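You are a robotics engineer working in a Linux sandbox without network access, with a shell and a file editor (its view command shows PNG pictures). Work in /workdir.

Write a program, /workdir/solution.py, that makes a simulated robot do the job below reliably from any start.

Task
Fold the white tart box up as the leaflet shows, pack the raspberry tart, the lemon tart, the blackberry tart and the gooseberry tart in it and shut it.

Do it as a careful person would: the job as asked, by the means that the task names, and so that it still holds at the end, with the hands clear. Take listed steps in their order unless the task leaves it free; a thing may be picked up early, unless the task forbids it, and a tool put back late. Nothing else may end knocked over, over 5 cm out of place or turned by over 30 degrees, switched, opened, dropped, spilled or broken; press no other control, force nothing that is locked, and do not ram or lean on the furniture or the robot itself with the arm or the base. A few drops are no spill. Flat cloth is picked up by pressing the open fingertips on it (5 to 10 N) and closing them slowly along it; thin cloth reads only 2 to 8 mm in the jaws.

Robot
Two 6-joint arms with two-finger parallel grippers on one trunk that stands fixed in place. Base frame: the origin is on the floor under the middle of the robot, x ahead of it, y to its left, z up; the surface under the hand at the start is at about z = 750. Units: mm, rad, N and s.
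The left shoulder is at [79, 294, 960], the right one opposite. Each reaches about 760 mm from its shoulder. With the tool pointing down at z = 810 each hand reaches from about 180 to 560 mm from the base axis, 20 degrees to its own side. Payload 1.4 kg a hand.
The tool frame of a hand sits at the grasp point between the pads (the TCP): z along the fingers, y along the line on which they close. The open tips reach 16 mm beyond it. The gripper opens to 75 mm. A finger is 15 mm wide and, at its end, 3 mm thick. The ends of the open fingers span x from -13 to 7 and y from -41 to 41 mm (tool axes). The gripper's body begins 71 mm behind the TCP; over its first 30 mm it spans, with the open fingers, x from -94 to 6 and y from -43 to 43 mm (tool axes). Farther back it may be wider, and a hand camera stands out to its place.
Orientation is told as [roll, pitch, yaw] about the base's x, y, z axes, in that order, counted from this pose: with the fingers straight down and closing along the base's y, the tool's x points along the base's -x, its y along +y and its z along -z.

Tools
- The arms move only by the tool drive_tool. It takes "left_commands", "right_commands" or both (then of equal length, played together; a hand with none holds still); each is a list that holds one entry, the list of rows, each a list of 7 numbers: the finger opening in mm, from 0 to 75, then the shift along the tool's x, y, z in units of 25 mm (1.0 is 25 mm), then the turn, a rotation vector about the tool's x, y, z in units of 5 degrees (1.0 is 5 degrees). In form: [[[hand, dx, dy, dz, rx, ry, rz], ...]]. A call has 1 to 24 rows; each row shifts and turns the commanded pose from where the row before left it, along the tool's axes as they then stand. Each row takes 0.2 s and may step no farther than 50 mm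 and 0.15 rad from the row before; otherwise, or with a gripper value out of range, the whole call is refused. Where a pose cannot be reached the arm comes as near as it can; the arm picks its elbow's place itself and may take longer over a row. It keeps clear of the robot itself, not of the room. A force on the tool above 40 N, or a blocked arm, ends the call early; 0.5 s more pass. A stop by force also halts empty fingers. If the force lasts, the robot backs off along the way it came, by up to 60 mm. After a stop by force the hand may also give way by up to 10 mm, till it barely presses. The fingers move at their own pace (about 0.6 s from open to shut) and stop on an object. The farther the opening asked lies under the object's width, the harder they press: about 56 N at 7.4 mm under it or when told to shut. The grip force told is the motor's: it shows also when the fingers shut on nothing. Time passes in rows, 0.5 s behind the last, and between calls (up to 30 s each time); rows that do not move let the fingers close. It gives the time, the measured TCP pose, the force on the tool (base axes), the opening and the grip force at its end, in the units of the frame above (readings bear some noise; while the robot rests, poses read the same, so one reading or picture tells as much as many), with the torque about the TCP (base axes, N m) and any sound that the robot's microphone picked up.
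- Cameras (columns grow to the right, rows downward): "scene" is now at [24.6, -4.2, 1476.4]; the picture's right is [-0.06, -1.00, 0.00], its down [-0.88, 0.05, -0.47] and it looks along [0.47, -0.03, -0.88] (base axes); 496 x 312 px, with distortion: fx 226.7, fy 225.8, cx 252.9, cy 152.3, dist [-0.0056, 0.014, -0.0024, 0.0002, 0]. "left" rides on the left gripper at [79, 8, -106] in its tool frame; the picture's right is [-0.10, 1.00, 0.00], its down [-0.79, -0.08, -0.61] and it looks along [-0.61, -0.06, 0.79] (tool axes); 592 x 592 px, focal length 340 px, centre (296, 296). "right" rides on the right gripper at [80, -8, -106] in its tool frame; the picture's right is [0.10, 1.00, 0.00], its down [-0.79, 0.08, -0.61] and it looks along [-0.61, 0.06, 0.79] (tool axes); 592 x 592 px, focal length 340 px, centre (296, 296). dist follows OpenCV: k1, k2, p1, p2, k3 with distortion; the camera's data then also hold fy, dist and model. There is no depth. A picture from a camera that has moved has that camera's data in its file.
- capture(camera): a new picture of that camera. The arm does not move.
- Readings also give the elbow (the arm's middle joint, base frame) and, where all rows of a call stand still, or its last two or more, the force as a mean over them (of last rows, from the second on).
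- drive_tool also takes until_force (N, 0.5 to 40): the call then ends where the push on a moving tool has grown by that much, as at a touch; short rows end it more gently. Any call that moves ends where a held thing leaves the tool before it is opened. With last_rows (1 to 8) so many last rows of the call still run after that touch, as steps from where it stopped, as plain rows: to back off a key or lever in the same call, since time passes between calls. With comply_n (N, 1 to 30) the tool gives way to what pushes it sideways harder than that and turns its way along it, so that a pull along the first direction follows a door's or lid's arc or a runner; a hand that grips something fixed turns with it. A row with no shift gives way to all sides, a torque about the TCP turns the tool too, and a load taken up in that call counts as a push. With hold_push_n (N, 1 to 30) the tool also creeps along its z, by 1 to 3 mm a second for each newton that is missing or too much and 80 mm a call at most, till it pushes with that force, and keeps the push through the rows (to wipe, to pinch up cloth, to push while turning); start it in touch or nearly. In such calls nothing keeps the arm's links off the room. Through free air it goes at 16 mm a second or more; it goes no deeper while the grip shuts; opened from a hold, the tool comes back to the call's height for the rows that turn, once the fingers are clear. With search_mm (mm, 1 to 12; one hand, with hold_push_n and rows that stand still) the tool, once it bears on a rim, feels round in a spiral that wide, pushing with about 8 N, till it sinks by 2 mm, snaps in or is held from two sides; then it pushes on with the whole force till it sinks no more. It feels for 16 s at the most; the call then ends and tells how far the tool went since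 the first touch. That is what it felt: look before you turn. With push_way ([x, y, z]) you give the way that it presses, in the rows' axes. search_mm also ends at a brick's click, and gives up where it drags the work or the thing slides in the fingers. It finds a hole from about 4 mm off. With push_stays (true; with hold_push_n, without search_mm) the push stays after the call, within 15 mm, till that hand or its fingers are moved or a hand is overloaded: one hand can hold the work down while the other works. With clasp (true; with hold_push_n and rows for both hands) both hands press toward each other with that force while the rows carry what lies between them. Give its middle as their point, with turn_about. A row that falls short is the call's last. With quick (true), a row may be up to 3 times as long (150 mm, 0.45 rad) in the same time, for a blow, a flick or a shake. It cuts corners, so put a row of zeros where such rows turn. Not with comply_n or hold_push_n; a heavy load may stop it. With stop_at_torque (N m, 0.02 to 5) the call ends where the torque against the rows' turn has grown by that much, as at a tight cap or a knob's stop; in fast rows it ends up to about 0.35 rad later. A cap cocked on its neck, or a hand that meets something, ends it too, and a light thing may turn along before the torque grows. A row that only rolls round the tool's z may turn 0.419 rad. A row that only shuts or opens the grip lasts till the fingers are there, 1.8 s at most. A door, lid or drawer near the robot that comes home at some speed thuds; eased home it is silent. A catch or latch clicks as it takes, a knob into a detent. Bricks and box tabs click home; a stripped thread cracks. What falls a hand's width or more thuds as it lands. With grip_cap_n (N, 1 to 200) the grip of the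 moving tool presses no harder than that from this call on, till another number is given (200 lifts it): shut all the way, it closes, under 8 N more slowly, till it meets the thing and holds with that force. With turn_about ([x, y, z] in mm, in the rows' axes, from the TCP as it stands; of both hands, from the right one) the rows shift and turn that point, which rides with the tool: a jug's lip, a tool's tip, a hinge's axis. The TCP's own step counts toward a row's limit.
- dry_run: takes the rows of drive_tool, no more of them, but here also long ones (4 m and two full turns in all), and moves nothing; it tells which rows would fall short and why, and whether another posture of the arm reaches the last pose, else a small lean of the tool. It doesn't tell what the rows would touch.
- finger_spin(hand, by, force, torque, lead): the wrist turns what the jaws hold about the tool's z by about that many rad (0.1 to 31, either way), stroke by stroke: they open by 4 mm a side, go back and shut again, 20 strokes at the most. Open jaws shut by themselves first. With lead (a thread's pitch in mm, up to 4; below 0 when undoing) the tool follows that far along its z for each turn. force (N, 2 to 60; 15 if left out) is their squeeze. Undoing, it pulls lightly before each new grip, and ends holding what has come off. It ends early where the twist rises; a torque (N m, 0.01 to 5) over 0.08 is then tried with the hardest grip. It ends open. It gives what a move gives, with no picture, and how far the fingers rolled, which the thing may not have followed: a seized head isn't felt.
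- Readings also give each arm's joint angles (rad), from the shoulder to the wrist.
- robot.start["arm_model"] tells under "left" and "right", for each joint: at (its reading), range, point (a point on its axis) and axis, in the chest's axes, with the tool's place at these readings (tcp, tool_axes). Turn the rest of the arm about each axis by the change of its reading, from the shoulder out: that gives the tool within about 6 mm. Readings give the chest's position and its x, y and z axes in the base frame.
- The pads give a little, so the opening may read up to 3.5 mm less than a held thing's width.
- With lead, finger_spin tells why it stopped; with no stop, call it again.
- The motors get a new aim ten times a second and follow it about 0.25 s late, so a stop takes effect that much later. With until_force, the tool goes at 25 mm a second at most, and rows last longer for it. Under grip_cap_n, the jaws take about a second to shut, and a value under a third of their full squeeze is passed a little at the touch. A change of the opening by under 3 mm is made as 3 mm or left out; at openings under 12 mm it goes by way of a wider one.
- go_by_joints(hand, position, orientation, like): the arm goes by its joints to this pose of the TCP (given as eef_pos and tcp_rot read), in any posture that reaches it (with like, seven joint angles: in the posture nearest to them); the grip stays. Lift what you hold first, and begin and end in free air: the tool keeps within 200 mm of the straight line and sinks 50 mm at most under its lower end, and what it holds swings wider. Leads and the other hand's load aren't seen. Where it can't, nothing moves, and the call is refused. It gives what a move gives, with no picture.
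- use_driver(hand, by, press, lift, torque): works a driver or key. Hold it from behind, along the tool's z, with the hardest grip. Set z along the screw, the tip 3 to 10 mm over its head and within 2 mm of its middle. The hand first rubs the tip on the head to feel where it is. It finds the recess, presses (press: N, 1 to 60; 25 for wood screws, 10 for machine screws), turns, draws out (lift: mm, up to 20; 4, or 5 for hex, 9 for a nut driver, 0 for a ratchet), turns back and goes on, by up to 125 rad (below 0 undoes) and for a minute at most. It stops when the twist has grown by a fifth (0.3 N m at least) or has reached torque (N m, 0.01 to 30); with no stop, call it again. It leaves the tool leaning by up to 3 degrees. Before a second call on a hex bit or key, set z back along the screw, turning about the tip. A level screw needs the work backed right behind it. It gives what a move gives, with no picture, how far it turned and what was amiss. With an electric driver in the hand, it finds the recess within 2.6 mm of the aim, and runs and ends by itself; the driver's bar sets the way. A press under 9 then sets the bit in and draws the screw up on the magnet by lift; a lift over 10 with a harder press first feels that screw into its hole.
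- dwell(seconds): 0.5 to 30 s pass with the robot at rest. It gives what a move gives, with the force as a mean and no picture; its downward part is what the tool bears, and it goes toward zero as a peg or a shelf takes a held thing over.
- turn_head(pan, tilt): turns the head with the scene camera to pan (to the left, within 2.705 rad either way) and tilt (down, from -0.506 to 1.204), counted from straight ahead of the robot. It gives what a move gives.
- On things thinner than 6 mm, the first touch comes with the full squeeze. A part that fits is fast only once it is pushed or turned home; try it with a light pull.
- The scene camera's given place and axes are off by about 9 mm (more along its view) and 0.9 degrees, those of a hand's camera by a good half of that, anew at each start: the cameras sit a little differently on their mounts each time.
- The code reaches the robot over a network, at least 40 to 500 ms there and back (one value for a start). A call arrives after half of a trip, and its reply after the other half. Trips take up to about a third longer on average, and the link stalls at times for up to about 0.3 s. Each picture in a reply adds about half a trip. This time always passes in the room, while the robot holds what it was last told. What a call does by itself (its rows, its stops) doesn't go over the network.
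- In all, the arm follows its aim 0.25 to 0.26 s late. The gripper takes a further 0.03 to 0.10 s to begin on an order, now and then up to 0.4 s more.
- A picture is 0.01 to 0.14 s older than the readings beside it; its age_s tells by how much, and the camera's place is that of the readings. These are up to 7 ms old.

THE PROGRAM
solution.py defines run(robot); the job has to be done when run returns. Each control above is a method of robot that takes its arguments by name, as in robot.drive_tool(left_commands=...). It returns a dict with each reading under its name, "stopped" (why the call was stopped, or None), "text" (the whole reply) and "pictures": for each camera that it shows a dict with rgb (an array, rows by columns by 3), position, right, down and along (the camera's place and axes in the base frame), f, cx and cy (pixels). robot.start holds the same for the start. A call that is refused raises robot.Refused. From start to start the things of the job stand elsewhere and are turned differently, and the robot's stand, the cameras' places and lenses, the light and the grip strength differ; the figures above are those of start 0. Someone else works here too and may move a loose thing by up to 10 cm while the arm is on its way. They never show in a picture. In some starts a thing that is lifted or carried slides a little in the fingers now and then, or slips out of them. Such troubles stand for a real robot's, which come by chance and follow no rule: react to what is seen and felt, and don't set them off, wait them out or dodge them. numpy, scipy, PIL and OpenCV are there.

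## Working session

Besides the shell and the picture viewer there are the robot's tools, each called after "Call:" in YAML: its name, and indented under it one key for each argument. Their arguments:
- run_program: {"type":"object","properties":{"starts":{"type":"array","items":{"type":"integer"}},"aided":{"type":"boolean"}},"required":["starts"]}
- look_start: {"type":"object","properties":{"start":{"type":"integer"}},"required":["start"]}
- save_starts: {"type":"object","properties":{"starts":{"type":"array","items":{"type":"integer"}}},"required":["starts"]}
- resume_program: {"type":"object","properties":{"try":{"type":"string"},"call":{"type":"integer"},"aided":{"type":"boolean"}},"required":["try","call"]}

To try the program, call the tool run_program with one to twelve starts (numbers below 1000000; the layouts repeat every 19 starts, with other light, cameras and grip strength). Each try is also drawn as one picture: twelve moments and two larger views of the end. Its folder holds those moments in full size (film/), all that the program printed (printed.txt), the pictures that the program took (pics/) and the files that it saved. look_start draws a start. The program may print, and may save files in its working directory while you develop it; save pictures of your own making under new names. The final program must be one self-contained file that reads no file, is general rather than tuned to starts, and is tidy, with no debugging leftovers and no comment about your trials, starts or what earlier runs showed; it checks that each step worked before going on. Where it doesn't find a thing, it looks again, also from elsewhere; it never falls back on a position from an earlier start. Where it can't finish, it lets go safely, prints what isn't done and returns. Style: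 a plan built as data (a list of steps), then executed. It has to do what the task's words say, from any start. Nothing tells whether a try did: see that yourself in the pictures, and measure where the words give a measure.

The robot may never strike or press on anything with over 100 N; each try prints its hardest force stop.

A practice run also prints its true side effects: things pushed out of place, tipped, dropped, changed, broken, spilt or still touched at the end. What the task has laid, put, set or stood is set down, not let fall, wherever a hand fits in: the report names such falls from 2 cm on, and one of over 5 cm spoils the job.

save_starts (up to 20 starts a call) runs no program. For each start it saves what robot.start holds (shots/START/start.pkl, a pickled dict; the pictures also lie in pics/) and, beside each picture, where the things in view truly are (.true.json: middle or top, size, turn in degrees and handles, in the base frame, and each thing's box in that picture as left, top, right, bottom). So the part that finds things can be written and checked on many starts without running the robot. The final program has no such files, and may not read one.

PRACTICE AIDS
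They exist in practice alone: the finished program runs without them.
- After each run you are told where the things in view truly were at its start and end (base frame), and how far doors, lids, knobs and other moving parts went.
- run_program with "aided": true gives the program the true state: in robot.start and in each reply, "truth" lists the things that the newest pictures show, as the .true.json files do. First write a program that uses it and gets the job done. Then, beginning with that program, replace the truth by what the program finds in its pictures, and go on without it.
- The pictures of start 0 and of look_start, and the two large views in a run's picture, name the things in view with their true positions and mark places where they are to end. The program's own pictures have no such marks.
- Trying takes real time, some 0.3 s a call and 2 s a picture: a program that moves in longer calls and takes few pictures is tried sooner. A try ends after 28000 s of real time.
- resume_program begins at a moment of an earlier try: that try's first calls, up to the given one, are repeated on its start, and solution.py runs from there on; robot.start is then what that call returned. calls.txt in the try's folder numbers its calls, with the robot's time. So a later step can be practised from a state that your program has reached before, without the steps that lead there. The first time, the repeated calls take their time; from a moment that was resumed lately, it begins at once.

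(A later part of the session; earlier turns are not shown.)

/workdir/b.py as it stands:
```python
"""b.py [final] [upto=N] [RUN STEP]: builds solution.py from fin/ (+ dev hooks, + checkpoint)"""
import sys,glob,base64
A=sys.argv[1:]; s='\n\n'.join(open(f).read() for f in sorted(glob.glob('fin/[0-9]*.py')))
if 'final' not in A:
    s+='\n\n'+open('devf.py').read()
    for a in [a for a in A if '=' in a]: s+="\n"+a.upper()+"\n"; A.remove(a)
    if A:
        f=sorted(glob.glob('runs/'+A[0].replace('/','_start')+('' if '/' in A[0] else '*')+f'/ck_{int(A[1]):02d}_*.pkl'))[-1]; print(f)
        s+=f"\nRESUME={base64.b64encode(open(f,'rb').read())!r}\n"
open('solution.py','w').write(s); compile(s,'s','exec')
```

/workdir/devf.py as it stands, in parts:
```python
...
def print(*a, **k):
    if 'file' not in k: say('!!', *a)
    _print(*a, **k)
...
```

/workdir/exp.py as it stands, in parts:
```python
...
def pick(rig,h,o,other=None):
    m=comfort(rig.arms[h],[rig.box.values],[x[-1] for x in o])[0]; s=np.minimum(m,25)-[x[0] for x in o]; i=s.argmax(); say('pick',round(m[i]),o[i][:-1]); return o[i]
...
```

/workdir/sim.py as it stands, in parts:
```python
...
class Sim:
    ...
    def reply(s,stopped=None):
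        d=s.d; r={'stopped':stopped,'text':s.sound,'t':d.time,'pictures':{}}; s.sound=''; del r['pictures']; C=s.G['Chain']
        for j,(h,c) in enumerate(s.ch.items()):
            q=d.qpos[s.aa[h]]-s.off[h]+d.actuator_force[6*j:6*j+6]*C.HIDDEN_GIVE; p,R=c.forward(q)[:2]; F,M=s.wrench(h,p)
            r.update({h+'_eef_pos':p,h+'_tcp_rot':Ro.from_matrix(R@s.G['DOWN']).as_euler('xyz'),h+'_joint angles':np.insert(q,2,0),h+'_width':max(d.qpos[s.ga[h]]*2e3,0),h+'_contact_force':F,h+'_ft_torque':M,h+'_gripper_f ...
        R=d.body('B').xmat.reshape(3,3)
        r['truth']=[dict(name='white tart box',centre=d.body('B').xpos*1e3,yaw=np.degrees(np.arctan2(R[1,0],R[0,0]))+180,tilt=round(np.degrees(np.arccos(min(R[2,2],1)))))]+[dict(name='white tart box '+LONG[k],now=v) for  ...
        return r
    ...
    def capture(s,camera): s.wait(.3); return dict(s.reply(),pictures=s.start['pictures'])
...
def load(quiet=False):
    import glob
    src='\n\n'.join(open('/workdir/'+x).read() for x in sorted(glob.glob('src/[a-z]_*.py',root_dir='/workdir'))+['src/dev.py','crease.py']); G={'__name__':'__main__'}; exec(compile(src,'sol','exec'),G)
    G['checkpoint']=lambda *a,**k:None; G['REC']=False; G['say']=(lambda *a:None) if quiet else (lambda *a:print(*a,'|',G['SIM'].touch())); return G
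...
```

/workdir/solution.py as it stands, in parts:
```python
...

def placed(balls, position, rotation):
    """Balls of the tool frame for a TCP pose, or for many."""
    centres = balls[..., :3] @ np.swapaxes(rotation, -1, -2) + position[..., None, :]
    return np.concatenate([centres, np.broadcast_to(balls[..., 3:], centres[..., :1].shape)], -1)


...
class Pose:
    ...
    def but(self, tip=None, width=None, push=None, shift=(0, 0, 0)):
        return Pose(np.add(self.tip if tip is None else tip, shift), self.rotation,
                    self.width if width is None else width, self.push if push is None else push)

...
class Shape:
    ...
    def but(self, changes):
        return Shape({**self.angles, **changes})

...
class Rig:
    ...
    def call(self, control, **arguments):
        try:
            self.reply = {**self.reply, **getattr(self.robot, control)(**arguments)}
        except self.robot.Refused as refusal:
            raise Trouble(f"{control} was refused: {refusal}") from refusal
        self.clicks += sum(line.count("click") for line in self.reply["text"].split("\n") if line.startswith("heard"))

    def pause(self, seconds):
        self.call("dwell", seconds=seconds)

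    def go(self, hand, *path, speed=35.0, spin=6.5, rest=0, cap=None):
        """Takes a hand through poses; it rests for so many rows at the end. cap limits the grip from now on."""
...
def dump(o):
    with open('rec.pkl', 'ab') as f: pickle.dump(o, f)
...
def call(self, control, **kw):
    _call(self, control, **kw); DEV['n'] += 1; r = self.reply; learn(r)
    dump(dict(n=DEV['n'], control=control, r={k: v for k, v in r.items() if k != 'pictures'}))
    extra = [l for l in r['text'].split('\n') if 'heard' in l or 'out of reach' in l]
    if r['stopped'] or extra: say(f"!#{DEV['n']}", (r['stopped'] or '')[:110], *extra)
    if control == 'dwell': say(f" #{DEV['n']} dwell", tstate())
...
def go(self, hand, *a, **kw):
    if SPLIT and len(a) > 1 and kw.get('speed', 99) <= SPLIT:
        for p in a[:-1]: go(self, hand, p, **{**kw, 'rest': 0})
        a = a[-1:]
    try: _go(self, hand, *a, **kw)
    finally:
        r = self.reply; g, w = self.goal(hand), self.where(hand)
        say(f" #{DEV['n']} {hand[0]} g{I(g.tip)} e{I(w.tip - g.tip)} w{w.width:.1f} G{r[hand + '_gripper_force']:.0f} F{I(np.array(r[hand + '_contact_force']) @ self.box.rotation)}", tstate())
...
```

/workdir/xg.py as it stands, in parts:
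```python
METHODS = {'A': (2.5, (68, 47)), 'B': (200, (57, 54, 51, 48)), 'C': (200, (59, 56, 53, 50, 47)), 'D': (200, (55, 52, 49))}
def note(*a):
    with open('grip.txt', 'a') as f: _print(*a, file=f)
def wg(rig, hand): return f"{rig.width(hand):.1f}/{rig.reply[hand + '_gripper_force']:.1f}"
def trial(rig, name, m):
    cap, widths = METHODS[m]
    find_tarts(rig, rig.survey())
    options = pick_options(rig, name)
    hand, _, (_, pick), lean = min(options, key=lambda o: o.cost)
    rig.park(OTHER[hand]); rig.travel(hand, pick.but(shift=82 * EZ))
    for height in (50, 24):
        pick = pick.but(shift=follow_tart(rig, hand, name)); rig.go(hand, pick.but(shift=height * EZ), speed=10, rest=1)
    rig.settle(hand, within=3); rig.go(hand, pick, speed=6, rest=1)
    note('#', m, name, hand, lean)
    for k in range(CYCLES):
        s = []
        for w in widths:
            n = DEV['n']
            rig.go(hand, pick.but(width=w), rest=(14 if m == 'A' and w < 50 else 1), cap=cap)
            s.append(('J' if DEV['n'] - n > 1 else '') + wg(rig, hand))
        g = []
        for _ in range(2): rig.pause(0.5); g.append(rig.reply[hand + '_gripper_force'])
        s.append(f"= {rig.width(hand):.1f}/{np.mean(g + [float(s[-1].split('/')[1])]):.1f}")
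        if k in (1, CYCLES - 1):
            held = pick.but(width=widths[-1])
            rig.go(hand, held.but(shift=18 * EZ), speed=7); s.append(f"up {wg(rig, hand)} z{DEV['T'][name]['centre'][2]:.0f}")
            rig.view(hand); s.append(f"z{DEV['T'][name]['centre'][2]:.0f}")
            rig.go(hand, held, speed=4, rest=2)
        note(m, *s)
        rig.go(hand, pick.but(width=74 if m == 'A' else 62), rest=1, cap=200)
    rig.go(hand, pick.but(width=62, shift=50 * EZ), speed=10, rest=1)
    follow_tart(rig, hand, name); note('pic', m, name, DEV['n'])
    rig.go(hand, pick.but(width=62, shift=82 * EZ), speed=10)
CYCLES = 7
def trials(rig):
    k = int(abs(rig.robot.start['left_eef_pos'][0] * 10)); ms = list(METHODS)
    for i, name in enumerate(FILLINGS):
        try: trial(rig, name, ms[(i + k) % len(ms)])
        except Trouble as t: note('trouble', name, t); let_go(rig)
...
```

```bash
cd /workdir && sed -n 19,40p runs/135_start2021/grip.txt | cut -c1-100; for s in 58 76; do cat runs/135_start$s/grip.txt | cut -c1-100; done; python3 - <<'E'
import pickle
f=open('/workdir/runs/135_start2021/rec.pkl','rb');R=[]
while True:
    try:o=pickle.load(f)
    except EOFError:break
    if 'r' in o:R.append(o)
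p=None
for o in R[-72:-8]:
    r=o['r'];print(o['n'],o['control'][:5],f"{r['t']-(p or r['t']):.1f}",r['left_width'],r['left_gripper_force'],(r['stopped'] or '')[8:17],end=' | ');p=r['t']
E
```

```text
# D blackberry left 0
D 54.6/0.1 51.8/0.7 48.0/1.3 = 48.0/1.4
D 54.9/0.1 52.1/0.8 J48.4/1.3 = 48.4/1.1 up 48.4/1.0 z781 z781
D 55.2/0.0 52.4/0.0 J48.0/1.0 = 48.0/1.2
D 55.2/0.1 52.1/0.2 J48.4/1.3 = 48.4/1.3
D 55.2/0.1 52.4/0.0 J48.0/1.9 = 48.0/2.4
D 54.9/0.1 52.1/0.2 J48.4/2.0 = 48.4/1.9
D 55.5/0.0 52.4/0.1 J48.7/3.2 = 48.7/2.6 up 48.7/2.2 z780 z781
pic D blackberry 271
# A gooseberry left 0
A 67.6/0.2 J47.1/0.4 = 47.1/0.9
A 67.3/0.0 J47.1/1.1 = 47.1/0.8 up 47.1/1.3 z781 z781
A 67.0/0.0 J47.1/0.8 = 47.1/0.8
A 67.0/0.1 J46.8/0.5 = 46.8/0.9
A 66.7/0.0 J46.8/0.4 = 46.8/0.5
A 67.0/0.1 J46.8/0.6 = 46.8/0.8
A 66.7/0.1 J47.4/0.1 = 47.4/0.6 up 47.4/0.6 z781 z781
pic A gooseberry 337
# D raspberry left 0
D 55.0/0.0 52.1/0.8 46.4/1.7 = 48.7/1.0
D 54.6/0.0 51.9/0.1 J48.9/0.4 = 48.9/0.8 up 48.9/0.5 z780 z780
D 54.8/0.2 51.9/0.1 J48.1/1.2 = 48.1/1.2
D 55.0/0.1 52.1/0.2 J49.4/0.7 = 49.4/0.5
D 55.4/0.0 52.5/0.1 J47.2/0.9 = 47.2/1.0
D 55.2/0.0 52.3/0.1 J47.5/1.5 = 47.5/1.1
D 54.6/0.1 51.7/0.4 48.9/5.4 = 48.1/2.4 up 48.1/0.6 z778 z778
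pic D raspberry 103
# A lemon left 0
A 66.4/0.2 J46.4/1.6 = 46.4/1.8
A 67.4/0.1 48.9/1.8 = 48.9/2.2 up 49.1/2.4 z779 z780
A 67.0/0.1 47.7/1.4 = 47.7/2.2
A 66.6/0.0 51.0/2.2 = 51.0/1.8
A 67.0/0.0 48.5/1.9 = 48.5/2.2
A 66.8/0.1 49.4/1.6 = 49.4/1.7
A 67.2/0.0 48.7/1.6 = 45.4/2.2 up 45.4/2.6 z777 z778
pic A lemon 159
# B blackberry left 0
B 56.9/0.0 54.0/0.0 49.1/1.1 J47.9/1.1 = 47.9/1.2
B 56.7/0.1 53.8/0.0 50.8/0.8 J46.6/2.2 = 46.6/1.9 up 46.6/2.5 z781 z781
B 56.7/0.1 53.5/0.0 J50.6/0.3 46.8/2.7 = 46.4/2.2
B 56.5/0.0 53.5/0.1 J50.6/0.9 47.7/8.3 = 47.0/3.6
B 56.9/0.0 54.0/0.1 50.8/0.4 J48.1/1.2 = 48.1/1.2
B 56.9/0.0 54.0/0.0 48.9/0.7 J46.4/1.8 = 46.4/1.5
B 57.5/0.2 54.6/0.1 48.9/1.0 J46.4/1.7 = 46.4/1.7 up 46.6/2.0 z780 z780
pic B blackberry 239
# C gooseberry left 0
C 58.6/0.0 55.6/0.0 52.5/0.2 J49.8/0.8 46.2/3.9 = 45.8/3.0
C 58.8/0.1 55.6/0.0 52.7/0.0 J50.0/1.4 47.0/0.8 = 47.0/0.7 up 47.0/1.6 z780 z780
C 59.0/0.1 56.1/0.1 53.1/0.1 50.2/0.2 J47.0/0.9 = 47.0/1.0
C 59.0/0.1 56.1/0.1 53.1/0.1 50.2/0.1 J46.2/1.6 = 46.2/0.9
C 59.2/0.0 56.3/0.1 53.1/0.1 50.2/0.1 J46.2/1.6 = 46.2/1.3
C 59.0/0.2 56.1/0.0 53.1/0.0 50.2/0.1 J46.0/1.3 = 46.0/1.0
C 59.0/0.1 56.1/0.1 52.9/0.0 50.0/0.0 J46.0/1.3 = 46.0/1.5 up 46.2/2.0 z779 z779
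pic C gooseberry 326
# B raspberry left 0
B 57.0/0.0 54.0/0.1 J51.1/0.9 J47.5/2.2 = 47.5/2.4
B 56.5/0.0 53.5/0.1 J50.9/0.7 J48.1/1.9 = 48.1/2.1 up 48.1/1.7 z780 z780
B 57.1/0.0 54.1/0.0 51.3/1.3 J47.7/1.6 = 47.7/2.0
B 56.7/0.1 53.7/0.1 J50.9/0.9 J47.2/2.3 = 47.2/2.3
B 57.3/0.1 54.3/0.0 J49.6/1.2 48.0/1.8 = 48.0/1.8
B 57.0/0.1 54.0/0.0 51.1/1.0 J47.5/2.0 = 47.5/2.1
B 56.5/0.1 53.5/0.0 J50.9/0.9 J48.1/1.8 = 48.1/1.9 up 48.1/2.0 z781 z781
pic B raspberry 119
# C lemon left 0
C 58.9/0.1 55.9/0.1 52.9/0.0 J49.6/1.1 J47.1/2.3 = 47.1/2.5
C 59.1/0.0 56.1/0.1 53.1/0.1 J49.6/0.6 J47.2/1.6 = 47.2/1.9 up 47.2/1.9 z781 z781
C 59.2/0.2 56.2/0.1 53.2/0.2 J49.6/0.9 J47.1/2.3 = 47.1/2.3
C 59.1/0.0 56.1/0.1 53.1/0.1 50.2/0.4 J46.8/3.0 = 46.8/2.6
C 58.8/0.0 55.8/0.1 52.9/1.0 J50.1/1.2 J46.5/2.6 = 46.5/2.6
C 58.5/0.1 55.5/0.0 52.6/0.2 J49.9/1.9 47.2/2.5 = 47.2/2.5
C 59.2/0.1 56.2/0.1 53.2/0.0 J50.1/1.2 J46.6/3.3 = 46.6/2.8 up 46.6/2.9 z781 z782
pic C lemon 216
# D blackberry left 0
D 54.6/0.1 51.8/0.8 J49.0/1.8 = 49.0/1.4
D 55.0/0.1 52.2/1.2 J48.4/1.4 = 48.4/1.6 up 48.4/1.6 z779 z780
D 55.5/0.1 49.9/1.4 49.0/1.6 = 49.0/1.5
D 55.0/0.0 49.8/1.1 J49.2/1.5 = 49.0/1.3
D 55.0/0.0 52.2/1.2 J48.4/1.9 = 48.4/1.7
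D 54.4/0.1 51.8/0.5 J48.9/2.1 = 48.9/1.5
D 54.9/0.0 52.0/0.4 J48.6/2.2 = 48.4/1.8 up 48.4/1.4 z781 z782
pic D blackberry 287
# A gooseberry left 0
A 68.8/0.0 J46.6/2.9 = 46.6/2.7
A 66.6/0.0 J47.2/2.1 = 47.2/2.5 up 47.2/2.6 z778 z779
A 67.2/0.1 J47.5/2.3 = 47.5/2.2
A 67.5/0.0 47.9/1.3 = 47.9/1.5
A 66.9/0.1 47.5/2.3 = 47.5/1.7
A 67.5/0.1 47.9/2.3 = 47.9/2.1
A 66.9/0.0 47.4/2.0 = 47.4/2.2 up 47.4/2.1 z779 z780
pic A gooseberry 345
268 drive 0.0 48.7 2.2  | 269 drive 1.6 61.7 0.0  | 270 drive 1.8 61.7 0.1  | 271 captu 0.0 61.7 0.1  | 272 drive 1.7 61.7 0.0  | 273 drive 4.6 74.7 0.0  | 274 captu 0.0 74.7 0.0  | 275 drive 5.0 74.7 0.0  | 276 captu 0.0 74.7 0.0  | 277 drive 1.8 74.7 0.1  | 278 captu 0.0 74.7 0.1  | 279 drive 1.6 74.7 0.1  | 280 drive 1.7 74.7 0.1  | 281 drive 1.1 67.6 0.2  | 282 drive 2.9 47.1 0.1 in row 7  | 283 go_by 0.8 47.4 0.8  | 284 drive 2.1 47.1 0.4  | 285 dwell 1.1 47.1 1.2  | 286 dwell 1.1 47.1 1.0  | 287 drive 1.2 74.1 0.1  | 288 drive 1.2 67.3 0.0  | 289 drive 2.7 47.7 0.0 in row 3  | 290 go_by 1.3 47.1 1.1  | 291 drive 3.0 47.1 1.1  | 292 dwell 1.0 47.1 0.5  | 293 dwell 1.1 47.1 0.9  | 294 drive 1.2 47.1 1.3  | 295 captu 0.0 47.1 1.3  | 296 drive 2.2 47.1 1.3  | 297 drive 1.2 74.1 0.1  | 298 drive 1.2 67.0 0.0  | 299 drive 2.3 44.6 1.8 in row 4  | 300 go_by 1.3 46.5 3.4  | 301 drive 2.8 47.1 0.8  | 302 dwell 1.1 47.1 0.8  | 303 dwell 1.0 47.1 0.8  | 304 drive 1.2 74.1 0.1  | 305 drive 1.2 67.0 0.1  | 306 drive 2.7 47.4 0.1 in row 5  | 307 go_by 1.3 47.4 0.0  | 308 drive 2.6 46.8 0.5  | 309 dwell 1.1 46.8 1.0  | 310 dwell 1.1 46.8 1.2  | 311 drive 1.2 73.8 0.1  | 312 drive 1.2 66.7 0.0  | 313 drive 2.3 47.4 0.0 in row 4  | 314 go_by 1.3 47.4 0.1  | 315 drive 2.9 46.8 0.4  | 316 dwell 1.0 46.8 0.3  | 317 dwell 1.1 46.8 0.8  | 318 drive 1.2 73.8 0.1  |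 319 drive 1.0 67.0 0.1  | 320 drive 2.1 44.3 2.3 in row 4  | 321 go_by 1.4 46.8 1.2  | 322 drive 2.8 46.8 0.6  | 323 dwell 1.1 46.8 1.0  | 324 dwell 1.1 46.8 0.7  | 325 drive 1.2 73.8 0.0  | 326 drive 1.0 66.7 0.1  | 327 drive 2.2 44.3 2.7 in row 5  | 328 go_by 1.3 47.4 0.9  | 329 drive 2.6 47.4 0.1  | 330 dwell 1.1 47.4 1.1  | 331 dwell 1.1 47.4 0.5  | 
```

```bash
cd /workdir
python3 - <<'E'
import json,glob,re
keys=[]
for s in (2021,1019):
    p=sorted(glob.glob(f'/workdir/runs/135_start{s}/pics/*_left.json'))[0]; print(p); keys.append(json.load(open(p))['position'])
print(keys)
s=open('/workdir/xg.py').read()
s=re.sub(r"METHODS = .*\n","METHODS = {'E': (1.0, (68, 47)), 'F': (1.5, (68, 49)), 'G': (2.5, (68, 50)), 'H': (1.5, (68, 0)), 'A': (2.5, (68, 47))}\nKEYS = %r\n"%keys,s,1)
s=s.replace("rest=(14 if m == 'A' and w < 50 else 1)","rest=(14 if w < 60 else 1)").replace("width=74 if m == 'A' else 62","width=74")
s=s.replace("    for k in range(CYCLES):\n","""    for k in range(3 * DEV['burst']):
        rig.go(hand, pick.but(width=widths[0]), rest=1, cap=cap)
        rig.call('drive_tool', **{hand + '_commands': [[[widths[1], 0, 0, 0.01, 0, 0, 0]]]}); first = wg(rig, hand); n = DEV['n']; t0 = rig.reply['t']
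        ws = []
        for _ in range(26):
            im = rig.robot.capture(camera=hand)['pictures'][hand]; ws.append((im['rgb'][380:420].copy(), im.get('age_s')))
        rig.pause(0.5); note('burst', m, name, first, wg(rig, hand), f"{rig.reply['t'] - t0:.1f}")
        pickle.dump((ws, first, wg(rig, hand), rig.reply['t'] - t0), open(f'burst_{m}_{name}_{k}.pkl', 'wb'))
        rig.go(hand, pick.but(width=74), rest=1, cap=200)
    for k in range(0 if DEV['burst'] else CYCLES):
""")
s=s.replace("CYCLES = 7","CYCLES = 10").replace("ms = list(METHODS)","ms = list('EFGH')\n    DEV['burst'] = any(np.abs(np.array(key) - rig.robot.start['pictures']['left']['position']).max() < 0.3 for key in KEYS)\n    if DEV['burst']: k, ms = 0, list('HAEA')")
open('/workdir/xg2.py','w').write(s)
E
python3 b.py tries=99 && cat xg2.py >> solution.py && python3 -c "compile(open('solution.py').read(),'s','exec')"
```

```text
/workdir/runs/135_start2021/pics/000_left.json
/workdir/runs/135_start1019/pics/000_left.json
[[252.3, 227.5, 1068.0], [248.8, 231.0, 1114.3]]
<stdin>:7: DeprecationWarning: 'count' is passed as positional argument
```

```bash
cd /workdir && ls && cat xg2.py
```

```text
C
F
L
N
S
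TL
TP
ar.py
b.py
chk133.py
chk133b.py
core.py
crease.py
crease_old.py
crop.py
devf.py
dg.pkl
dry
dry.py
dry2.py
e1.py
e116.py
e116b.py
e117.py
e118.py
e119.py
e120.py
e121.py
e122.py
e130.py
e132.py
e133.py
e134.py
e135.py
e136.py
e2.py
e3.py
e4.py
ed.py
errfit.py
ev.py
exp.py
exp_law.py
fake.py
fin
fin_087
fin_091
fin_094
fin_102
fin_106
fin_107
fin_110
fin_111
fin_113
fin_114
fin_115
fin_116
fin_118
fin_119pre
fin_128
fin_129
fin_129pre
fin_130
fin_130pre
fin_131
fin_132
fin_133
final_132.py
final_133.py
fitall.py
fits.pkl
grips.py
hem.py
jq.py
k2.py
k3.py
k4.py
k5.py
k6.py
k7.py
k8.py
k9.py
kfit.py
l2
last.py
lay.py
ld.py
lg
lib0.py
lib1.py
m1.py
m2.py
m3.py
m4.py
m5.py
m6.py
m7.py
maps.py
mk.sh
mkx.py
mont.py
mp.py
mv.py
o113.txt
o97.txt
old_vision.py
ov.py
pics
pv.py
q.py
r1.txt
r2.txt
rect.py
reg.txt
rm.py
runs
s1.py
s10.py
s2.py
s3.py
s4.py
s5.py
s6.py
s7.py
s8.py
s9.py
shots
sim.py
smoke.py
sol_old.py
solution.py
src
start0
t1.py
t10.py
t2.py
t3.py
t4.py
t5.py
t6.py
t7.py
t8.py
t9.py
t_a.py
t_blue.py
t_body.py
t_body2.py
t_body3.py
t_cal.py
t_cal2.py
t_cal3.py
t_dbg.py
t_dg.py
t_g25.py
t_gap.py
t_gl.py
t_grip.py
t_grip2.py
t_h.py
t_lf.py
t_lf2.py
t_lid.py
t_lo.py
t_map.py
t_net.py
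t_nick.py
t_pin.py
t_pr.py
t_reg.py
t_reg2.py
t_room.py
t_see.py
t_see2.py
t_sheet.py
t_tab.py
t_tab2.py
t_tint.py
t_tint2.py
t_tint3.py
t_tr.py
t_txt.py
t_w.py
t_w2.py
t_why.py
t_why2.py
t_wl.py
tartpics.py
tints.pkl
tq.py
tt.py
tt2.py
tt3.py
tt4.py
tt5.py
tt6.py
tt7.py
tt8.py
u1.py
v
vis.py
vt.py
w1.py
w2.py
w3.py
x
xg.py
xg2.py
METHODS = {'E': (1.0, (68, 47)), 'F': (1.5, (68, 49)), 'G': (2.5, (68, 50)), 'H': (1.5, (68, 0)), 'A': (2.5, (68, 47))}
KEYS = [[252.3, 227.5, 1068.0], [248.8, 231.0, 1114.3]]
def note(*a):
    with open('grip.txt', 'a') as f: _print(*a, file=f)
def wg(rig, hand): return f"{rig.width(hand):.1f}/{rig.reply[hand + '_gripper_force']:.1f}"
def trial(rig, name, m):
    cap, widths = METHODS[m]
    find_tarts(rig, rig.survey())
    options = pick_options(rig, name)
    hand, _, (_, pick), lean = min(options, key=lambda o: o.cost)
    rig.park(OTHER[hand]); rig.travel(hand, pick.but(shift=82 * EZ))
    for height in (50, 24):
        pick = pick.but(shift=follow_tart(rig, hand, name)); rig.go(hand, pick.but(shift=height * EZ), speed=10, rest=1)
    rig.settle(hand, within=3); rig.go(hand, pick, speed=6, rest=1)
    note('#', m, name, hand, lean)
    for k in range(3 * DEV['burst']):
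        rig.go(hand, pick.but(width=widths[0]), rest=1, cap=cap)
        rig.call('drive_tool', **{hand + '_commands': [[[widths[1], 0, 0, 0.01, 0, 0, 0]]]}); first = wg(rig, hand); n = DEV['n']; t0 = rig.reply['t']
        ws = []
        for _ in range(26):
            im = rig.robot.capture(camera=hand)['pictures'][hand]; ws.append((im['rgb'][380:420].copy(), im.get('age_s')))
        rig.pause(0.5); note('burst', m, name, first, wg(rig, hand), f"{rig.reply['t'] - t0:.1f}")
        pickle.dump((ws, first, wg(rig, hand), rig.reply['t'] - t0), open(f'burst_{m}_{name}_{k}.pkl', 'wb'))
        rig.go(hand, pick.but(width=74), rest=1, cap=200)
    for k in range(0 if DEV['burst'] else CYCLES):
        s = []
        for w in widths:
            n = DEV['n']
            rig.go(hand, pick.but(width=w), rest=(14 if w < 60 else 1), cap=cap)
            s.append(('J' if DEV['n'] - n > 1 else '') + wg(rig, hand))
        g = []
        for _ in range(2): rig.pause(0.5); g.append(rig.reply[hand + '_gripper_force'])
        s.append(f"= {rig.width(hand):.1f}/{np.mean(g + [float(s[-1].split('/')[1])]):.1f}")
        if k in (1, CYCLES - 1):
            held = pick.but(width=widths[-1])
            rig.go(hand, held.but(shift=18 * EZ), speed=7); s.append(f"up {wg(rig, hand)} z{DEV['T'][name]['centre'][2]:.0f}")
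            rig.view(hand); s.append(f"z{DEV['T'][name]['centre'][2]:.0f}")
            rig.go(hand, held, speed=4, rest=2)
        note(m, *s)
        rig.go(hand, pick.but(width=74), rest=1, cap=200)
    rig.go(hand, pick.but(width=62, shift=50 * EZ), speed=10, rest=1)
    follow_tart(rig, hand, name); note('pic', m, name, DEV['n'])
    rig.go(hand, pick.but(width=62, shift=82 * EZ), speed=10)
CYCLES = 10
def trials(rig):
    k = int(abs(rig.robot.start['left_eef_pos'][0] * 10)); ms = list('EFGH')
    DEV['burst'] = any(np.abs(np.array(key) - rig.robot.start['pictures']['left']['position']).max() < 0.3 for key in KEYS)
    if DEV['burst']: k, ms = 0, list('HAEA')
    for i, name in enumerate(FILLINGS):
        try: trial(rig, name, ms[(i + k) % len(ms)])
        except Trouble as t: note('trouble', name, t); let_go(rig)
PLAN0[2:] = [Step("trials", trials)]
```

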